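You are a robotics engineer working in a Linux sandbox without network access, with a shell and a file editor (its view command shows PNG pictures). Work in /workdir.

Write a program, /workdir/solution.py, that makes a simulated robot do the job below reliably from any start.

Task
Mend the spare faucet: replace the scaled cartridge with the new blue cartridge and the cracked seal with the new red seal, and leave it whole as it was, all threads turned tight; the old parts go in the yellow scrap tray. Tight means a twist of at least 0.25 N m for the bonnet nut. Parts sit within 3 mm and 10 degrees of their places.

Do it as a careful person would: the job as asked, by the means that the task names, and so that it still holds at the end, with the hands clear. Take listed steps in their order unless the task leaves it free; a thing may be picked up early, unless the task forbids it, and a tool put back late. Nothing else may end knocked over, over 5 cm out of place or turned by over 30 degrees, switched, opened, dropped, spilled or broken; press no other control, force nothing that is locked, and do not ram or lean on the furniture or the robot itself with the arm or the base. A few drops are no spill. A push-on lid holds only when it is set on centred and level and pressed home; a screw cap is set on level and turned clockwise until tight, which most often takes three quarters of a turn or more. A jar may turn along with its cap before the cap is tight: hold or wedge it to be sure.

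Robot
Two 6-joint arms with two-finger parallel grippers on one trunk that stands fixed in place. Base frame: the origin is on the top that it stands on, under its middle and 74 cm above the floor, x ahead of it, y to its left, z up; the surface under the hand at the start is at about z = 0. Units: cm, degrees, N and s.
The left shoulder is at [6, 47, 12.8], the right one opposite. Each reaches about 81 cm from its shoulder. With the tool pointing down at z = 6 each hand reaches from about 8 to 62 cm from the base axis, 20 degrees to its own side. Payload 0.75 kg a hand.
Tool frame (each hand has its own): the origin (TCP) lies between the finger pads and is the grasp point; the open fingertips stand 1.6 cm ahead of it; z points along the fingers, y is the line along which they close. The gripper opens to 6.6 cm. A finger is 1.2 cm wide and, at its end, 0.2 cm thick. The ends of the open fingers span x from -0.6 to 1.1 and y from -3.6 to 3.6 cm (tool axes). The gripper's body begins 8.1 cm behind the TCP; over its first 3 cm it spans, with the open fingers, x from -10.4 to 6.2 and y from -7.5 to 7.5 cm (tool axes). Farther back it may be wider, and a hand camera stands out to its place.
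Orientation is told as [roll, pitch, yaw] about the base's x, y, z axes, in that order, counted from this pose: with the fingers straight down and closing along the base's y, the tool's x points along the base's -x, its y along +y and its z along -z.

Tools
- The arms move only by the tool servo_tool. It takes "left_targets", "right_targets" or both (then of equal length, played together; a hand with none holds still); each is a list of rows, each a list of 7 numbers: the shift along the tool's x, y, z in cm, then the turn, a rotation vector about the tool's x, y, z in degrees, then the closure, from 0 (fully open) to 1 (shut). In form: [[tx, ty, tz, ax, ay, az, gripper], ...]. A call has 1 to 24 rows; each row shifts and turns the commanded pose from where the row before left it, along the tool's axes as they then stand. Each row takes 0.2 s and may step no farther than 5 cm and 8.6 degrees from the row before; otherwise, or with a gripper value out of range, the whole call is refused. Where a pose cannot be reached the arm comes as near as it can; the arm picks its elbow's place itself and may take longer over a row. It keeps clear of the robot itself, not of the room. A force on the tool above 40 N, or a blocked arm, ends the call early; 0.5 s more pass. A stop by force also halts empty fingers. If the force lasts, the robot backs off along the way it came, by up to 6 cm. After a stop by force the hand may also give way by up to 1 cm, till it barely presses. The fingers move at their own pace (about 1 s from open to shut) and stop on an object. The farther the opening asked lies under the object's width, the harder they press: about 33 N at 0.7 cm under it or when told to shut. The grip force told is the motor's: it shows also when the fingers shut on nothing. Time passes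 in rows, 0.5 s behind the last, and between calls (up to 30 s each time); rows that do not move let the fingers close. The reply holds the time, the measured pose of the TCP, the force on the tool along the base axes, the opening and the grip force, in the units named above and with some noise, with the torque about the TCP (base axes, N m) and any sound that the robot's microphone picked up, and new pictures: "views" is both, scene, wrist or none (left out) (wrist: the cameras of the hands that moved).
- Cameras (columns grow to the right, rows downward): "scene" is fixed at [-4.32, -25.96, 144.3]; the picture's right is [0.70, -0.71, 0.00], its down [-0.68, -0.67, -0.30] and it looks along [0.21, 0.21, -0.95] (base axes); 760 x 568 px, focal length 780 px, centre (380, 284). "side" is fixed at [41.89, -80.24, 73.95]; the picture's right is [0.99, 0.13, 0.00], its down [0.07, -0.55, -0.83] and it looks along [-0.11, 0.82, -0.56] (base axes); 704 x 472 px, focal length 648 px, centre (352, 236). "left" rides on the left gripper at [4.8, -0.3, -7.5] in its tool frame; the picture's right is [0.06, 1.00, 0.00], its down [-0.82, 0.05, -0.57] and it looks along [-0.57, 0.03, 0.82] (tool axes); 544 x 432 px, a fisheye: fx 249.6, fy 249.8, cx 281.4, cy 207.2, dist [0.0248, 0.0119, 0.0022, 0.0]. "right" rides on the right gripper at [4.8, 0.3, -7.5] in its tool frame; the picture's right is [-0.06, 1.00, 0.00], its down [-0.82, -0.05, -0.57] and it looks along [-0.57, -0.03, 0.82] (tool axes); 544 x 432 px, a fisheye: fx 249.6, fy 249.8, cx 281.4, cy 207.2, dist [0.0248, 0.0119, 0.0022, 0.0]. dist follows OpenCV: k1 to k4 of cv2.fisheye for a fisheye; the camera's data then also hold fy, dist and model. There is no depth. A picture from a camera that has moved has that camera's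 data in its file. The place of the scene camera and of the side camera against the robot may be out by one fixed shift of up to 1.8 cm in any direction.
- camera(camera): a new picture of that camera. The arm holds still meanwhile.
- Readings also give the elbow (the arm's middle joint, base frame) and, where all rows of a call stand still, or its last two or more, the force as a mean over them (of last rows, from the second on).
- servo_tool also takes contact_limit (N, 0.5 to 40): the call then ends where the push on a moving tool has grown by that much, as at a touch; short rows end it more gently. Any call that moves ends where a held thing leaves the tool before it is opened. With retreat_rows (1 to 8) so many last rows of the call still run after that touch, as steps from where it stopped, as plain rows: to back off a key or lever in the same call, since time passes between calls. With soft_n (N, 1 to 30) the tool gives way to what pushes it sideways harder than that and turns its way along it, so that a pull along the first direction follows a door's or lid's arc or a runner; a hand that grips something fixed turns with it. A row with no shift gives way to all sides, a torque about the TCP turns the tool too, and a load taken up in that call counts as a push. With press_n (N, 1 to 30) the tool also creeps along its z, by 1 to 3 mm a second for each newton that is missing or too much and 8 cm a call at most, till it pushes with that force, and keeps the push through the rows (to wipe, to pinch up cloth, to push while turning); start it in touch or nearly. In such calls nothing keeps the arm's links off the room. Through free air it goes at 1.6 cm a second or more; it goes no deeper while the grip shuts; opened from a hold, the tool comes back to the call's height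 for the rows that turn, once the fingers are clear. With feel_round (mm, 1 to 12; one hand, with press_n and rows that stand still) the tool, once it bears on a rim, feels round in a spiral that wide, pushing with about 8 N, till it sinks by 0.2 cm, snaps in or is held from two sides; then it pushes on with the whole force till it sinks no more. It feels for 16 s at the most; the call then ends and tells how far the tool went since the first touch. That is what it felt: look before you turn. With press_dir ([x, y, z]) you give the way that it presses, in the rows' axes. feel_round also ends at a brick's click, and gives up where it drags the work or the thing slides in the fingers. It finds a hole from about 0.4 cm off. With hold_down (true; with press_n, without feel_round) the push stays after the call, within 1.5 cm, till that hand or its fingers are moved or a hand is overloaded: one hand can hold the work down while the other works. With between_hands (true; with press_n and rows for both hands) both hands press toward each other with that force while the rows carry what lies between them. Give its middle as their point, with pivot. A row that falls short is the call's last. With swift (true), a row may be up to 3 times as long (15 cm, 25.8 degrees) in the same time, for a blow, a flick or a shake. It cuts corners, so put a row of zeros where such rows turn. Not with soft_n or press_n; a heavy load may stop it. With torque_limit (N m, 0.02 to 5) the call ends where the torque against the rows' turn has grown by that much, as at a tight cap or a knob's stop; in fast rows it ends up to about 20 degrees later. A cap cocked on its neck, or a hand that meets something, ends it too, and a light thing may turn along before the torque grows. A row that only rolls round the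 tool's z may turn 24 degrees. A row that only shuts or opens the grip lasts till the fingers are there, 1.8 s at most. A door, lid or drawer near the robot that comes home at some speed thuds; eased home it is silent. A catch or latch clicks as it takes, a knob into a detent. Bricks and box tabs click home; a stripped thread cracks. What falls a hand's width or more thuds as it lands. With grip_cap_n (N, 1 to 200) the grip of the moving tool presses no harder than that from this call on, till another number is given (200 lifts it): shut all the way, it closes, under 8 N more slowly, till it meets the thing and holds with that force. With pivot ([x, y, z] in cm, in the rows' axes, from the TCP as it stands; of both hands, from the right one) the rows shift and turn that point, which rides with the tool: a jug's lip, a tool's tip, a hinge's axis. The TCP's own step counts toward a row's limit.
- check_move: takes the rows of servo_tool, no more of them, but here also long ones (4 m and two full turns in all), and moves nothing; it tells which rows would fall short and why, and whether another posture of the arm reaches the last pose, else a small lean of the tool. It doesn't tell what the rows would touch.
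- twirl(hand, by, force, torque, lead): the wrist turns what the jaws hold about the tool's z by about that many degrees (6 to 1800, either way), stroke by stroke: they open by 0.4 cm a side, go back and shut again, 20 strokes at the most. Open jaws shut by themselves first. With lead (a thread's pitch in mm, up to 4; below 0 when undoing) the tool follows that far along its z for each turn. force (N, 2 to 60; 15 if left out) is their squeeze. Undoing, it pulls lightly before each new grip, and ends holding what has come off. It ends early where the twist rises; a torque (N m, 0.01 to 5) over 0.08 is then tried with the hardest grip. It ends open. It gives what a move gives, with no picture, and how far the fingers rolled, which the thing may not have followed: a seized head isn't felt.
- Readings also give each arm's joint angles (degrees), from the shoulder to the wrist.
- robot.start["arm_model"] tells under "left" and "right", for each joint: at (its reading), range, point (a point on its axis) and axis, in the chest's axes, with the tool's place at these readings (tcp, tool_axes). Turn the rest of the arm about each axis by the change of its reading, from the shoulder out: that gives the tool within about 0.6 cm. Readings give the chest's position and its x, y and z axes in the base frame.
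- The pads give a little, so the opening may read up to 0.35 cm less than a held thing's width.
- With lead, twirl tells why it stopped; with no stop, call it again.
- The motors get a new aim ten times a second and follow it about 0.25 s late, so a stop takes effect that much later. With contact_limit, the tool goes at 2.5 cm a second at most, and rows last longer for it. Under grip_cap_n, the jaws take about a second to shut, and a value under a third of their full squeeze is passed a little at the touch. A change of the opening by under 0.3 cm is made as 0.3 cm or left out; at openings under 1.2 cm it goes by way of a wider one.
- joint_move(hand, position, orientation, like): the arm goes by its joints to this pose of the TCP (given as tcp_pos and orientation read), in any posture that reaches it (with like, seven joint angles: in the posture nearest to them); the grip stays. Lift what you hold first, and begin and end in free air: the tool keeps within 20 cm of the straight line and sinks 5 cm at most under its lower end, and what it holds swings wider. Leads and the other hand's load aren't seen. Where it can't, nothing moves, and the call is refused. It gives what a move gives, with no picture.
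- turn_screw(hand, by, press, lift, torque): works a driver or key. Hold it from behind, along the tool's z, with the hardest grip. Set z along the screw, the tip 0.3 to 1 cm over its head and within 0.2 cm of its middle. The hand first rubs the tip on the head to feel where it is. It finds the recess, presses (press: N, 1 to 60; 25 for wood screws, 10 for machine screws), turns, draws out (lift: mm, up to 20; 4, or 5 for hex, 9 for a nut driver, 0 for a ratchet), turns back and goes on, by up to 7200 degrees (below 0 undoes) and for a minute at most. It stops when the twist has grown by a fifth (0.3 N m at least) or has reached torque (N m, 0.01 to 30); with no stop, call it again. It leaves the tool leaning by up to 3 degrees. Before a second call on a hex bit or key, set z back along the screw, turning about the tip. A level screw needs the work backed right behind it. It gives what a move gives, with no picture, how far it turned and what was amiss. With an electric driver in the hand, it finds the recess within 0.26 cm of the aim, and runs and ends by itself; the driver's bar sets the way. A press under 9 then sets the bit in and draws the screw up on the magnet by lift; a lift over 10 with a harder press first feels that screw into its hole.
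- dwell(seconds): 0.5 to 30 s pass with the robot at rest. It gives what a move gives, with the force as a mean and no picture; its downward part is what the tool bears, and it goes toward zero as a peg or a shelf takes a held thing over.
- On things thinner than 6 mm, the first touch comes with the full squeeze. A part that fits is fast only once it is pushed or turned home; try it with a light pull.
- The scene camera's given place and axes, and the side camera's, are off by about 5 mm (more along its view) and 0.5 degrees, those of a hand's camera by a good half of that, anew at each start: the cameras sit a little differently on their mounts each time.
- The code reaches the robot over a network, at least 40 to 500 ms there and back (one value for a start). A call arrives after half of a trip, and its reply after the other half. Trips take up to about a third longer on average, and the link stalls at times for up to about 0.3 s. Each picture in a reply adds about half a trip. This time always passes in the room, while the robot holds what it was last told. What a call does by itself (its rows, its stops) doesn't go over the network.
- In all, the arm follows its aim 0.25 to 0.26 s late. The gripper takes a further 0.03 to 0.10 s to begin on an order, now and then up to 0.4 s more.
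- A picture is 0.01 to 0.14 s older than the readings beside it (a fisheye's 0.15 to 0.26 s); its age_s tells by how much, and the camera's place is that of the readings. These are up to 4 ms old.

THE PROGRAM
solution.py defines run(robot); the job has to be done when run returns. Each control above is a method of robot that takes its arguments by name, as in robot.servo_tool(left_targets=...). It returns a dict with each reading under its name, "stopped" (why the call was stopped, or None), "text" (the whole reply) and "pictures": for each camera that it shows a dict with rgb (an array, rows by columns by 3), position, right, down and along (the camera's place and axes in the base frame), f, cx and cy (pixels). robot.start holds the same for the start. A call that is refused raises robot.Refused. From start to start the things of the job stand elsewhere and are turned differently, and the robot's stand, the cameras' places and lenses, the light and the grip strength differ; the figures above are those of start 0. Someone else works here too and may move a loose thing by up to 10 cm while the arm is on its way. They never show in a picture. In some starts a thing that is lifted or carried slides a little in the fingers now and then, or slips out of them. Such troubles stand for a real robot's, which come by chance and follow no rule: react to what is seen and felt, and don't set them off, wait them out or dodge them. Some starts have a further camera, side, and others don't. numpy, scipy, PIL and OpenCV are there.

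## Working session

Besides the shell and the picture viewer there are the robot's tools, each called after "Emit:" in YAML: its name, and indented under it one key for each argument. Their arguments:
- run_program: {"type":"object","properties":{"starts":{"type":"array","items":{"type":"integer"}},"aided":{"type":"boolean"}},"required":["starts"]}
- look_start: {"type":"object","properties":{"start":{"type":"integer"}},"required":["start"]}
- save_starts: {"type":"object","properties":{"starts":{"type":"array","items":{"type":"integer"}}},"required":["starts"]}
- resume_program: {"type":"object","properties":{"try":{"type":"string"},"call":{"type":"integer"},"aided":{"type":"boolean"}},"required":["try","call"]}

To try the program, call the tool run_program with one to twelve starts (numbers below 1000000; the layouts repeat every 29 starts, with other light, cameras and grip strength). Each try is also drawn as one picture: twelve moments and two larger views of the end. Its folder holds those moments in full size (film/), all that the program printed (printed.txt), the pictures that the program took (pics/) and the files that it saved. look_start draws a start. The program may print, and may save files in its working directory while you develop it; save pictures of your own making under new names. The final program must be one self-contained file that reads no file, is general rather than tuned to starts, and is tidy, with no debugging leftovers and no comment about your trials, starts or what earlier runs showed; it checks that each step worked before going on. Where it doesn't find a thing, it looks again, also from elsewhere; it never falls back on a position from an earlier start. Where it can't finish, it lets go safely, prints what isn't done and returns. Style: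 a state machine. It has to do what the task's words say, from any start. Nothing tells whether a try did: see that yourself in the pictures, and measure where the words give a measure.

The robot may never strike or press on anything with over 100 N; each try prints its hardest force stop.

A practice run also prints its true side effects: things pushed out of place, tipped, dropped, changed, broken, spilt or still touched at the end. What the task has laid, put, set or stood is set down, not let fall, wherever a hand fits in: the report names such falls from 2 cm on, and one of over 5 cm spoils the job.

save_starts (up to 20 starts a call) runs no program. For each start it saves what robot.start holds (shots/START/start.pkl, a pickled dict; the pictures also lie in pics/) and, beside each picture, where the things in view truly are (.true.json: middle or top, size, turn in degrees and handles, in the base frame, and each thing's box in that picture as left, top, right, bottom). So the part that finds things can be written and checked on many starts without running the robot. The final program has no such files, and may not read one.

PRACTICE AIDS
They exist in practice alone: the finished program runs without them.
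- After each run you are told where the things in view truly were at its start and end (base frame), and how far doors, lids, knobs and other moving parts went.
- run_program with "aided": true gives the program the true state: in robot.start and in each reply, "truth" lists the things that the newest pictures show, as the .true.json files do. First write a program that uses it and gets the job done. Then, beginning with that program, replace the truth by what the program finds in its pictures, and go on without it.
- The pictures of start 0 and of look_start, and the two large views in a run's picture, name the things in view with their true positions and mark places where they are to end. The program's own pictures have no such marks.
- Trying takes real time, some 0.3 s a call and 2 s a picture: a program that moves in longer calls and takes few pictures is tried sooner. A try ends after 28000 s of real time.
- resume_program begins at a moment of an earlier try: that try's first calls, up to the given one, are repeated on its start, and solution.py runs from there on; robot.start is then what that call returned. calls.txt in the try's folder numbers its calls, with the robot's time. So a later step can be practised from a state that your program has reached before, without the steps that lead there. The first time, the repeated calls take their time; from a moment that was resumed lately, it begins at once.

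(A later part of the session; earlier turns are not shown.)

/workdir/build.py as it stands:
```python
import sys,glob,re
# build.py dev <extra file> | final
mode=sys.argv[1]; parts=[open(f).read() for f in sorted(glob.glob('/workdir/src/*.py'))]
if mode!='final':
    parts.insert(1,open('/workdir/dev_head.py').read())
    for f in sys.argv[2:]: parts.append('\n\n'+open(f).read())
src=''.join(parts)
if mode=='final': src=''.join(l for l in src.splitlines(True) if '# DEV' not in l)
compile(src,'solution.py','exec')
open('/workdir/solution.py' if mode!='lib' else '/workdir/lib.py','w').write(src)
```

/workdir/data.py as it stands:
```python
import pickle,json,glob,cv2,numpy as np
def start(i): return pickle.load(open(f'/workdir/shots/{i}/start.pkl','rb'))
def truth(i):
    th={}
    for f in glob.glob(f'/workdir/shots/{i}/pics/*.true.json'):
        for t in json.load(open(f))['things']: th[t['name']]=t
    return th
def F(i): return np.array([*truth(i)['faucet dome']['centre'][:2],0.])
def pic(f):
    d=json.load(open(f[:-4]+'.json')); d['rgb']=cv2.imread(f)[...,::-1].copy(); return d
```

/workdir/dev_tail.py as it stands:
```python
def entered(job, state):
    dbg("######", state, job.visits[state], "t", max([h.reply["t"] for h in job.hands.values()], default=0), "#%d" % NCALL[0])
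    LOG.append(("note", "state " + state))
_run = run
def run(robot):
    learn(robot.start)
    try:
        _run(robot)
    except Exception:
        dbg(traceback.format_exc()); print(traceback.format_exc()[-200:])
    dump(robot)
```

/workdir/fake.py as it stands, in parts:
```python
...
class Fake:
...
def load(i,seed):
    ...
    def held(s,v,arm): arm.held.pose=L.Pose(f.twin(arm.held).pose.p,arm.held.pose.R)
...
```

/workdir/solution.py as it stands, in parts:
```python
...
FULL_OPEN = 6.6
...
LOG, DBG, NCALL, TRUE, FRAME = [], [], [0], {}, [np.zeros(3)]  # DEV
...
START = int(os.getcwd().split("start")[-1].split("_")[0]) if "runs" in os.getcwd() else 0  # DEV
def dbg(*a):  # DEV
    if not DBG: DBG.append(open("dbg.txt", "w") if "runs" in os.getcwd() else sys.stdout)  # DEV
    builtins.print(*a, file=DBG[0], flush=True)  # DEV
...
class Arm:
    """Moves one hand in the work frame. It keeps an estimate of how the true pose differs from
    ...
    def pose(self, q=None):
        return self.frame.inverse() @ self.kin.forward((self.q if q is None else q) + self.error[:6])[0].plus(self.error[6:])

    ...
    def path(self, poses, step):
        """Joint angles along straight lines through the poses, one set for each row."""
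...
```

```bash
cd /workdir; cat src/a_base.py
```

```text
"""Mends the spare faucet: strips it, scraps the old seal and cartridge, fits the new ones and builds it up again.

The hand cameras find everything by fitting the parts' known shapes to picture edges. Lengths are in cm."""
import copy
import re
from collections import Counter, namedtuple
from operator import attrgetter

import cv2
import numpy as np
from scipy.spatial import cKDTree

UP = np.array([0.0, 0.0, 1.0])
FULL_OPEN = 6.6


class Trouble(Exception):
    """A step did not work out."""


# ---------------------------------------------------------------- geometry

def vec(*values):
    return np.array(values, float)


def rot(v):
    return cv2.Rodrigues(np.asarray(v, float))[0]


def rot_vector(R):
    return cv2.Rodrigues(np.ascontiguousarray(R))[0].ravel()


def rot_y(degrees):
    return rot([0, np.radians(degrees), 0])


def rot_z(degrees):
    return rot([0, 0, np.radians(degrees)])


def nearest_rotation(M):
    u, _, v = np.linalg.svd(M)
    return u @ v


def unit(v):
    return v / (np.linalg.norm(v, axis=-1, keepdims=True) + 1e-9)


def wrap(degrees, period=360):
    return (degrees + period / 2) % period - period / 2


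def bearing(v):
    return np.degrees(np.arctan2(v[1], v[0]))


def level_length(v):
    return np.hypot(v[..., 0], v[..., 1])


def grid(*axes):
    return np.stack(np.meshgrid(*axes, indexing="ij"), -1).reshape(-1, len(axes)).astype(float)


def attitude(heading, lean=0.0):
    """Tool axes: fingers down, their tips swung by `lean` toward `heading`, the jaws closing level."""
    return rot_z(heading) @ rot_y(-lean) @ np.diag([-1.0, 1.0, -1.0])


class Pose(namedtuple("Pose", "p R")):
    """A position and three axes."""

    def __matmul__(self, other):
        return Pose(self.place(other.p), self.R @ other.R)

    def inverse(self):
        return Pose(-self.p @ self.R, self.R.T)

    def place(self, points):
        return points @ self.R.T + self.p

    def local(self, points):
        return (points - self.p) @ self.R

    def plus(self, shift):
        return Pose(self.p + shift, self.R)

    def changed(self, change):
        return Pose(self.p + change[:3], rot(change[3:]) @ self.R)

    def change_from(self, other):
        return np.r_[self.p - other.p, rot_vector(self.R @ other.R.T)]

    def near(self, other, distance, degrees):
        change = self.change_from(other)
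        return np.linalg.norm(change[:3]) < distance and np.linalg.norm(change[3:]) < np.radians(degrees)

    def at_height(self, z):
        return Pose(vec(self.p[0], self.p[1], z), self.R)

    def back(self, distance):
        return self.plus(-distance * self.R[:, 2])

    @property
    def yaw(self):
        return bearing(self.R[:, 1]) - 90

    @property
    def tilt(self):
        return np.degrees(np.arccos(np.clip(self.R[2, 2], -1, 1)))


def upright(x=0.0, y=0.0, z=0.0, yaw=0.0):
    return Pose(vec(x, y, z), rot_z(yaw))


def read_pose(reply, side):
    roll, pitch, yaw = reply[side + "_orientation"]
    return Pose(vec(*reply[side + "_tcp_pos"]), rot_z(yaw) @ rot_y(pitch) @ rot([np.radians(roll), 0, 0]) @ attitude(0))


class Kinematics:
    """The arm's six turning joints, as robot.start describes them."""
    JOINTS = [0, 1, 3, 4, 5, 6]

    def __init__(self, start, side):
        model = start["arm_model"][side]
        chest = np.array(start["chest position"])
        self.home = np.radians(model["at"])[self.JOINTS]
        self.limits = np.radians(model["range"])[self.JOINTS]
        self.points = np.array(model["point"])[self.JOINTS] + chest
        self.axes = unit(np.array(model["axis"])[self.JOINTS])
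        self.tool = Pose(np.array(model["tcp"]) + chest, nearest_rotation(np.array(model["tool_axes"]).T))

    def forward(self, q):
        """The tool's pose and its Jacobian."""
        R, t, axes, points = np.eye(3), np.zeros(3), np.empty((6, 3)), np.empty((6, 3))
        for i in range(6):
            axes[i], points[i] = R @ self.axes[i], R @ self.points[i] + t
            R = R @ rot(self.axes[i] * (q[i] - self.home[i]))
            t = points[i] - R @ self.points[i]
        pose = Pose(t, R) @ self.tool
        return pose, np.vstack([np.cross(axes, pose.p - points).T, axes.T])

    def inverse(self, pose, q):
        """Joint angles near q for a pose, and by how much they miss it."""
        q, scale = np.array(q, float), vec(1, 1, 1, 20, 20, 20)
        for _ in range(30):
            now, J = self.forward(q)
            miss, J = scale * pose.change_from(now), scale[:, None] * J
            if np.abs(miss).max() < 2e-3:
                break
            step = np.linalg.solve(J.T @ J + 0.3 * np.eye(6), J.T @ miss)
            q += step * min(1.0, 0.4 / np.abs(step).max())
            q[2] = max(q[2], np.radians(14))
        return q, np.linalg.norm(miss)


# ---------------------------------------------------------------- pictures

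def sample(image, uv):
    """Bilinear values of a picture at pixel positions of any shape; zero outside it."""
    flat = uv.reshape(-1, 2)
    table = np.zeros((-(-max(len(flat), 1) // 1024) * 1024, 2), np.float32)
    table[:len(flat)] = np.clip(flat, -9, 9999)
    out = cv2.remap(image, table.reshape(-1, 1024, 2), None, cv2.INTER_LINEAR)
    return out.reshape(-1, *image.shape[2:])[:len(flat)].reshape(*uv.shape[:-1], *image.shape[2:])


def profiles(image, uv, normal, steps):
    return sample(image, uv[:, None] + steps[None, :, None] * normal[:, None])


def peak_centre(strength, steps):
    """Where along each profile its strongest rise lies, to a fraction of a pixel."""
    top = np.maximum(strength - 0.4 * strength.max(1, keepdims=True), 0) * (strength > 0)
    return (top * steps).sum(1) / (top.sum(1) + 1e-6)


# One finger's corners in the tool frame, y counted outward from its pad: back, tip, tip, pad's edge.
FINGER = np.array([[1.108, 1.6, -0.501], [0.876, 0.0, 1.614], [-0.161, 0.0, 1.617], [-0.722, 0.052, -1.141]])


class View:
    """One picture, the maps drawn from it, and its camera (axes: right, down, along)."""

    def __init__(self, picture):
        axes = np.array([picture["right"], picture["down"], picture["along"]], float).T
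        self.pose = Pose(vec(*picture["position"]), nearest_rotation(axes))
        self.focal = vec(picture["f"], picture.get("fy", picture["f"]))
        self.centre = vec(picture["cx"], picture["cy"]) - 0.5
        self.dist = picture.get("dist")
        self.rgb = np.asarray(picture["rgb"], np.float32)
        self.crisp, self.soft = (cv2.GaussianBlur(self.rgb, (0, 0), blur) for blur in (0.7, 1.0))
        red, green, blue = cv2.split(self.soft)
        self.value = np.maximum(np.maximum(red, green), blue)
        self.warmth = (red - blue) / (red + blue + 20)
        level = np.percentile(self.value[::6, ::6], 85)
        dark = (self.value < 22) | ((self.value < 0.3 * level) & (self.warmth < 0.25))
        self.lit = 1 - cv2.dilate(dark.astype(np.uint8), np.ones((5, 5), np.uint8)).astype(np.float32)
        self.clear, self.cell = np.ones_like(self.value), 0.01
        self._find_edges(self.soft, 1.0)

    def _find_edges(self, image, least_noise):
        gx, gy = (cv2.Sobel(image, -1, *way, scale=0.125) for way in ((1, 0), (0, 1)))
        xx, yy, xy = (cv2.GaussianBlur((a * b).sum(-1), (0, 0), 0.8) for a, b in ((gx, gx), (gy, gy), (gx, gy)))
        self.noise = max(least_noise, 1.5 * float(np.sqrt(np.percentile((xx + yy)[::4, ::4], 55))))
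        self.grain = np.dstack([xx - yy, 2 * xy]) / (xx + yy + (1.5 * self.noise) ** 2)[..., None]

    def bold(self, known):
        """The same view, in which only strong edges count, and none that run through the known points."""
        other = copy.copy(self)
        other.crisp, other.clear, other.cell = 100 * np.log(self.crisp + 40), self.clear.copy(), 2.5
        for u, v in np.int32(self.project(known)):
            cv2.circle(other.clear, (int(u), int(v)), 3, 0.0, -1)
        other._find_edges(100 * np.log(self.soft + 40), 3.0)
        other.grain *= other.clear[..., None]
        return other

    def posed(self, pose):
        """The same picture, with the camera's pose given in another frame."""
        other = copy.copy(self)
        other.pose = pose
        return other

    def mask_hand(self, mount, width):
        """Leaves out the fingers and the dark corners; `mount` is the camera's pose in the tool frame."""
        cv2.circle(self.clear, tuple(int(v) for v in self.centre), 480, 0.0, 400)
        for sign in (-1, 1):
            back, tip, heel, root = self.posed(mount).project((FINGER + [0, width / 2, 0]) * [1, sign, 1])
            shape = np.int32([back, tip, heel, root, 5 * root - 4 * heel, back + [600 * sign, 600], back + [600 * sign, 0]])
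            cv2.fillPoly(self.clear, [shape], 0.0)
            cv2.polylines(self.clear, [shape], True, 0.0, 6)

    def _bend(self, angle):
        k, a = self.dist, angle * angle
        return 1 + a * (k[0] + a * (k[1] + a * (k[2] + a * k[3])))

    def project(self, points):
        X = self.pose.local(points)
        if self.dist is None:
            return X[..., :2] / np.maximum(X[..., 2:], 1e-3) * self.focal + self.centre
        radius = level_length(X) + 1e-9
        angle = np.arctan2(radius, X[..., 2])
        return X[..., :2] * (angle * self._bend(angle) / radius)[..., None] * self.focal + self.centre

    def at_height(self, uv, z):
        """Where the rays through these pixels meet a level plane."""
        m = (np.asarray(uv, float) - self.centre) / self.focal
        radius = np.linalg.norm(m, axis=-1, keepdims=True) + 1e-9
        angle = np.arctan(radius)
        for _ in range(0 if self.dist is None else 8):
            angle = radius / self._bend(angle)
        rays = np.concatenate([m * np.sin(angle) / radius, np.cos(angle)], -1) @ self.pose.R.T
        return self.pose.p + rays * (z - self.pose.p[2]) / np.minimum(rays[..., 2:], -1e-3)

    def slope(self, points):
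        """Pixels of the points, and how they move for each cm of shift."""
        uv = self.project(points)
        return uv, np.stack([self.project(points + 1e-3 * e) - uv for e in np.eye(3)], -1) * 1e3

    def edge_frame(self, points, tangents, outward):
        """Pixels of edge points, their outward normals in the picture, and how far they move along these per cm."""
        uv, slope = self.slope(points)
        along = unit(np.einsum("nij,nj->ni", slope, tangents))
        normal = np.c_[along[:, 1], -along[:, 0]]
        normal *= np.where(np.einsum("ni,nij,nj->n", normal, slope, outward) < 0, -1, 1)[:, None]
        return uv, normal, np.einsum("ni,nij->nj", normal, slope)


def fit_mount(view, width):
    """For a view posed in the tool frame: the camera position at which the fingers' outline fits, and how well."""
    points, tangents, outward = [], [], []
    for sign in (-1, 1):
        corner = (FINGER + [0, width / 2, 0]) * [1, sign, 1]
        for a, b, t, out in ((1, 0, np.linspace(0.12, 1, 14), [1, 0, 1]), (1, 2, np.linspace(0.2, 0.8, 8), [0, -sign, 0]),
                             (2, 3, np.linspace(0.08, 1, 14), [0, -sign, 0])):
            points.append(corner[a] + t[:, None] * (corner[b] - corner[a]))
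            tangents.append(np.tile(corner[b] - corner[a], (len(t), 1)))
            outward.append(np.tile(out, (len(t), 1)))
    points, tangents, outward = np.vstack(points), np.vstack(tangents), np.vstack(outward)
    normal, (uv, slope) = view.edge_frame(points, tangents, outward)[1], view.slope(points)
    span = np.arange(-0.8, 0.81, 0.08)
    shifts = grid(span, span, span[::2])
    moved = uv + (shifts @ slope.reshape(-1, 3).T).reshape(len(shifts), -1, 2)
    level = np.log(view.value + 15)
    inner = sample(level, moved - 2.5 * normal)
    score = np.clip(sample(level, moved + 2.5 * normal) - inner, -0.3, 0.7).sum(1) - 0.5 * inner.sum(1)
    shift, steps = shifts[score.argmax()], np.arange(-4, 4.1, 0.5)
    for scale in (2.0, 0.8, 0.8):
        uv, normal, gain = view.edge_frame(points + shift, tangents, outward)
        grey = profiles(view.rgb, uv, normal, steps).mean(-1)
        miss = peak_centre(grey[:, 2:] - grey[:, :-2], steps[1:-1])
        weight = np.clip((grey[:, -3:] - grey[:, :3]).mean(1) / 25, 0, 1) ** 2 / (1 + (miss / scale) ** 2)
        shift = shift + np.linalg.solve(gain.T @ (gain * weight[:, None]) + np.eye(3), gain.T @ (weight * miss))
    return view.pose.p - shift, weight.mean()
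```

```bash
cd /workdir; cat > dev_slip.py <<'E'
# practice only: lets one part fall on purpose, to exercise the recovery
PLAN = {290: ("lever", "lever_off", 0.6), 291: ("dome", "dome_off", 0.7), 292: ("bonnet nut", "nut_off", 0.6), 293: ("cracked seal", "scrap_seal", 0.5),
        294: ("scaled cartridge", "scrap_cartridge", 0.6), 296: ("new cartridge", "fit_cartridge", 0.35), 299: ("new seal", "fit_seal", 0.5),
        300: ("bonnet nut", "nut_on", 0.3), 303: ("dome", "dome_on", 0.25), 304: ("lever", "lever_on", 0.4), 307: ("new seal", "fit_seal", 0.15), 310: ("cracked seal", "scrap_seal", 0.15)}
NOW = {"state": None, "done": False}
_send = Arm.send
def send(self, rows, **options):
    plan = PLAN.get(START)
    if self.reply["t"] > 1150: raise RuntimeError("time cap")
    if plan and not NOW["done"] and self.held and self.held.name == plan[0] and NOW["state"] == plan[1] and len(rows) >= 8 and not set(options) - {"views"} \
            and np.linalg.norm(np.array(rows)[:, :3], axis=1).sum() > 13:
        NOW["done"] = True
        k = max(1, int(len(rows) * plan[2])); wide = max(0.0, 1 - (self.width + 2.2) / FULL_OPEN)
        rows = [list(r) for r in rows[:k]] + [[0] * 6 + [wide], [0] * 6 + [wide], [0] * 6 + [self.closure], [0] * 6 + [self.closure]]
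        try:
            return _send(self, rows[-24:])
        finally:
            dbg("FELL", plan, self.pose().p, self.width)
    return _send(self, rows, **options)
Arm.send = send
_entered = entered
def entered(job, state):
    NOW["state"] = state; _entered(job, state)
E
python3 build.py dev dev_tail.py dev_slip.py; tail -30 solution.py | head -12; cat > /tmp/t.py <<'E'
import sys; sys.path.insert(0,'/workdir')
import fake,io
for st in (290,299,310):
    L,f=fake.load(st%29,None); L.START=st; out=io.StringIO(); L.DBG[:]=[out]; L.run(f)
    print([l for l in out.getvalue().splitlines() if 'FELL' in l or 'TROUBLE' in l][:4], f.notes[:3])
E
OMP_NUM_THREADS=1 python3 /tmp/t.py; cp -r src old/src_019
```

```text
    try:
        _run(robot)
    except Exception:
        dbg(traceback.format_exc()); print(traceback.format_exc()[-200:])
    dump(robot)


# practice only: lets one part fall on purpose, to exercise the recovery
PLAN = {290: ("lever", "lever_off", 0.6), 291: ("dome", "dome_off", 0.7), 292: ("bonnet nut", "nut_off", 0.6), 293: ("cracked seal", "scrap_seal", 0.5),
        294: ("scaled cartridge", "scrap_cartridge", 0.6), 296: ("new cartridge", "fit_cartridge", 0.35), 299: ("new seal", "fit_seal", 0.5),
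        300: ("bonnet nut", "nut_on", 0.3), 303: ("dome", "dome_on", 0.25), 304: ("lever", "lever_on", 0.4), 307: ("new seal", "fit_seal", 0.15), 310: ("cracked seal", "scrap_seal", 0.15)}
NOW = {"state": None, "done": False}
take the lever off: the lever slipped from the hand
The faucet is mended.
["FELL ('lever', 'lever_off', 0.6) [-2.95  9.81 19.05] 0.0", 'TROUBLE lever_off the lever slipped from the hand'] ['dropped lever 15.896030768416187', 'TILTED lever 5.905555776867444']
fit the new seal: the new seal slipped from the hand
The faucet is mended.
["FELL ('new seal', 'fit_seal', 0.5) [ -2.34 -17.51  19.58] 0.0", 'TROUBLE fit_seal the new seal slipped from the hand'] ['dropped new seal 17.136040419112227']
scrap the cracked seal: the cracked seal slipped from the hand
scrap the cracked seal: the cracked seal was missed
scrap the cracked seal: the cracked seal was missed
scrap the cracked seal: the cracked seal was missed
scrap the cracked seal: the cracked seal was missed
scrap the cracked seal: the cracked seal was missed
scrap the cracked seal: the cracked seal was missed
scrap the cracked seal: the cracked seal was missed
scrap the cracked seal: the cracked seal was missed
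scrap the cracked seal: the cracked seal was missed
Not done: scrap the cracked seal; scrap the scaled cartridge; fit the new cartridge; fit the new seal; put the nut on; tighten the nut; put the dome on; put the lever on; check the work
["FELL ('cracked seal', 'scrap_seal', 0.15) [ 1.14  2.82 19.08] 0.0", 'TROUBLE scrap_seal the cracked seal slipped from the hand', 'TROUBLE scrap_seal the cracked seal was missed', 'TROUBLE scrap_seal the cracked seal was missed'] ['dropped cracked seal 13.49313514885264', 'hand hits cracked seal [2.7 3.3 4.8]']
```

```bash
cd /workdir; cat > /tmp/t.py <<'E'
import sys; sys.path.insert(0,'/workdir')
import fake,io
for st in (310,):
    L,f=fake.load(st%29,None); L.START=st; out=io.StringIO(); L.DBG[:]=[out]; L.run(f)
    t=out.getvalue().splitlines(); k=[i for i,l in enumerate(t) if 'FELL' in l][0]
    print('\n'.join(l[:170] for l in t[k:k+45])); print(f.b.old_seal.pose.p,f.b.old_seal.pose.tilt)
E
OMP_NUM_THREADS=1 python3 /tmp/t.py | tail -48
```

```text
scrap the cracked seal: the cracked seal was missed
Not done: scrap the cracked seal; scrap the scaled cartridge; fit the new cartridge; fit the new seal; put the nut on; tighten the nut; put the dome on; put the lever on; check the work
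FELL ('cracked seal', 'scrap_seal', 0.15) [ 1.14  2.82 19.08] 0.0
TROUBLE scrap_seal the cracked seal slipped from the hand
###### scrap_seal 2 t 151.4 #5
== find cracked seal t 152.2 #5 l [ 1.14  2.82 19.08] h-60 l28 w 4.35 F [0.2, -0.2, -1.1] -0.02
  check [ 1.12  4.55 11.26] fine
  chose 1 of 45 room 1.4 twist 33
  check [2.7  3.27 5.16] fine
  chose 349 of 360 room 0.3 twist 111
  settle [-0.  0. -0.] [ 0.  0. -0.]
  settled [-0.  0. -0.]
!!! hand hits cracked seal [2.7 3.3 4.8]
  sink [-0.   -0.01  0.01]
== seized cracked seal t 167.8 #7 l [2.71 3.27 4.85] h62 l29 w 0.9299999999999999 F [0.2, -0.2, -1.1] -0.02
TROUBLE scrap_seal the cracked seal was missed
###### scrap_seal 3 t 169.4 #7
== find cracked seal t 169.4 #7 l [3.63 5.06 8.32] h62 l29 w 1.5999999999999999 F [0.2, -0.2, -1.1] -0.02
  check [ 1.12  4.55 11.26] fine
  chose 1 of 45 room 1.4 twist 33
  check [2.31 4.02 5.16] fine
  chose 129 of 360 room 0.1 twist 145
  settle [-0.  0.  0.] [0. 0. 0.]
  settled [-0.  0.  0.]
  sink [-0.   -0.01  0.01]
== seized cracked seal t 190.0 #9 l [2.32 4.03 4.85] h-267 l29 w 0.9299999999999999 F [0.2, -0.2, -1.1] -0.02
TROUBLE scrap_seal the cracked seal was missed
###### scrap_seal 4 t 191.6 #9
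== find cracked seal t 191.6 #9 l [2.22 6.04 8.31] h-267 l29 w 1.5999999999999999 F [0.2, -0.2, -1.1] -0.02
  check [ 1.12  4.55 11.26] fine
  chose 1 of 45 room 1.4 twist 33
  check [2.7  3.27 5.16] fine
  chose 349 of 360 room 0.3 twist 111
  settle [-0.  0. -0.] [ 0.  0. -0.]
  settled [-0.  0. -0.]
  sink [-0.   -0.01  0.01]
== seized cracked seal t 212.6 #11 l [2.71 3.27 4.85] h62 l29 w 0.9299999999999999 F [0.2, -0.2, -1.1] -0.02
TROUBLE scrap_seal the cracked seal was missed
###### scrap_seal 5 t 214.2 #11
== find cracked seal t 214.2 #11 l [3.63 5.06 8.32] h62 l29 w 1.5999999999999999 F [0.2, -0.2, -1.1] -0.02
  check [ 1.12  4.55 11.26] fine
  chose 1 of 45 room 1.4 twist 33
  check [2.31 4.02 5.16] fine
  chose 129 of 360 room 0.1 twist 145
  settle [-0.  0.  0.] [0. 0. 0.]
  settled [-0.  0.  0.]
  sink [-0.   -0.01  0.01]
[1.1  2.92 3.69] 0.718230280800173
```

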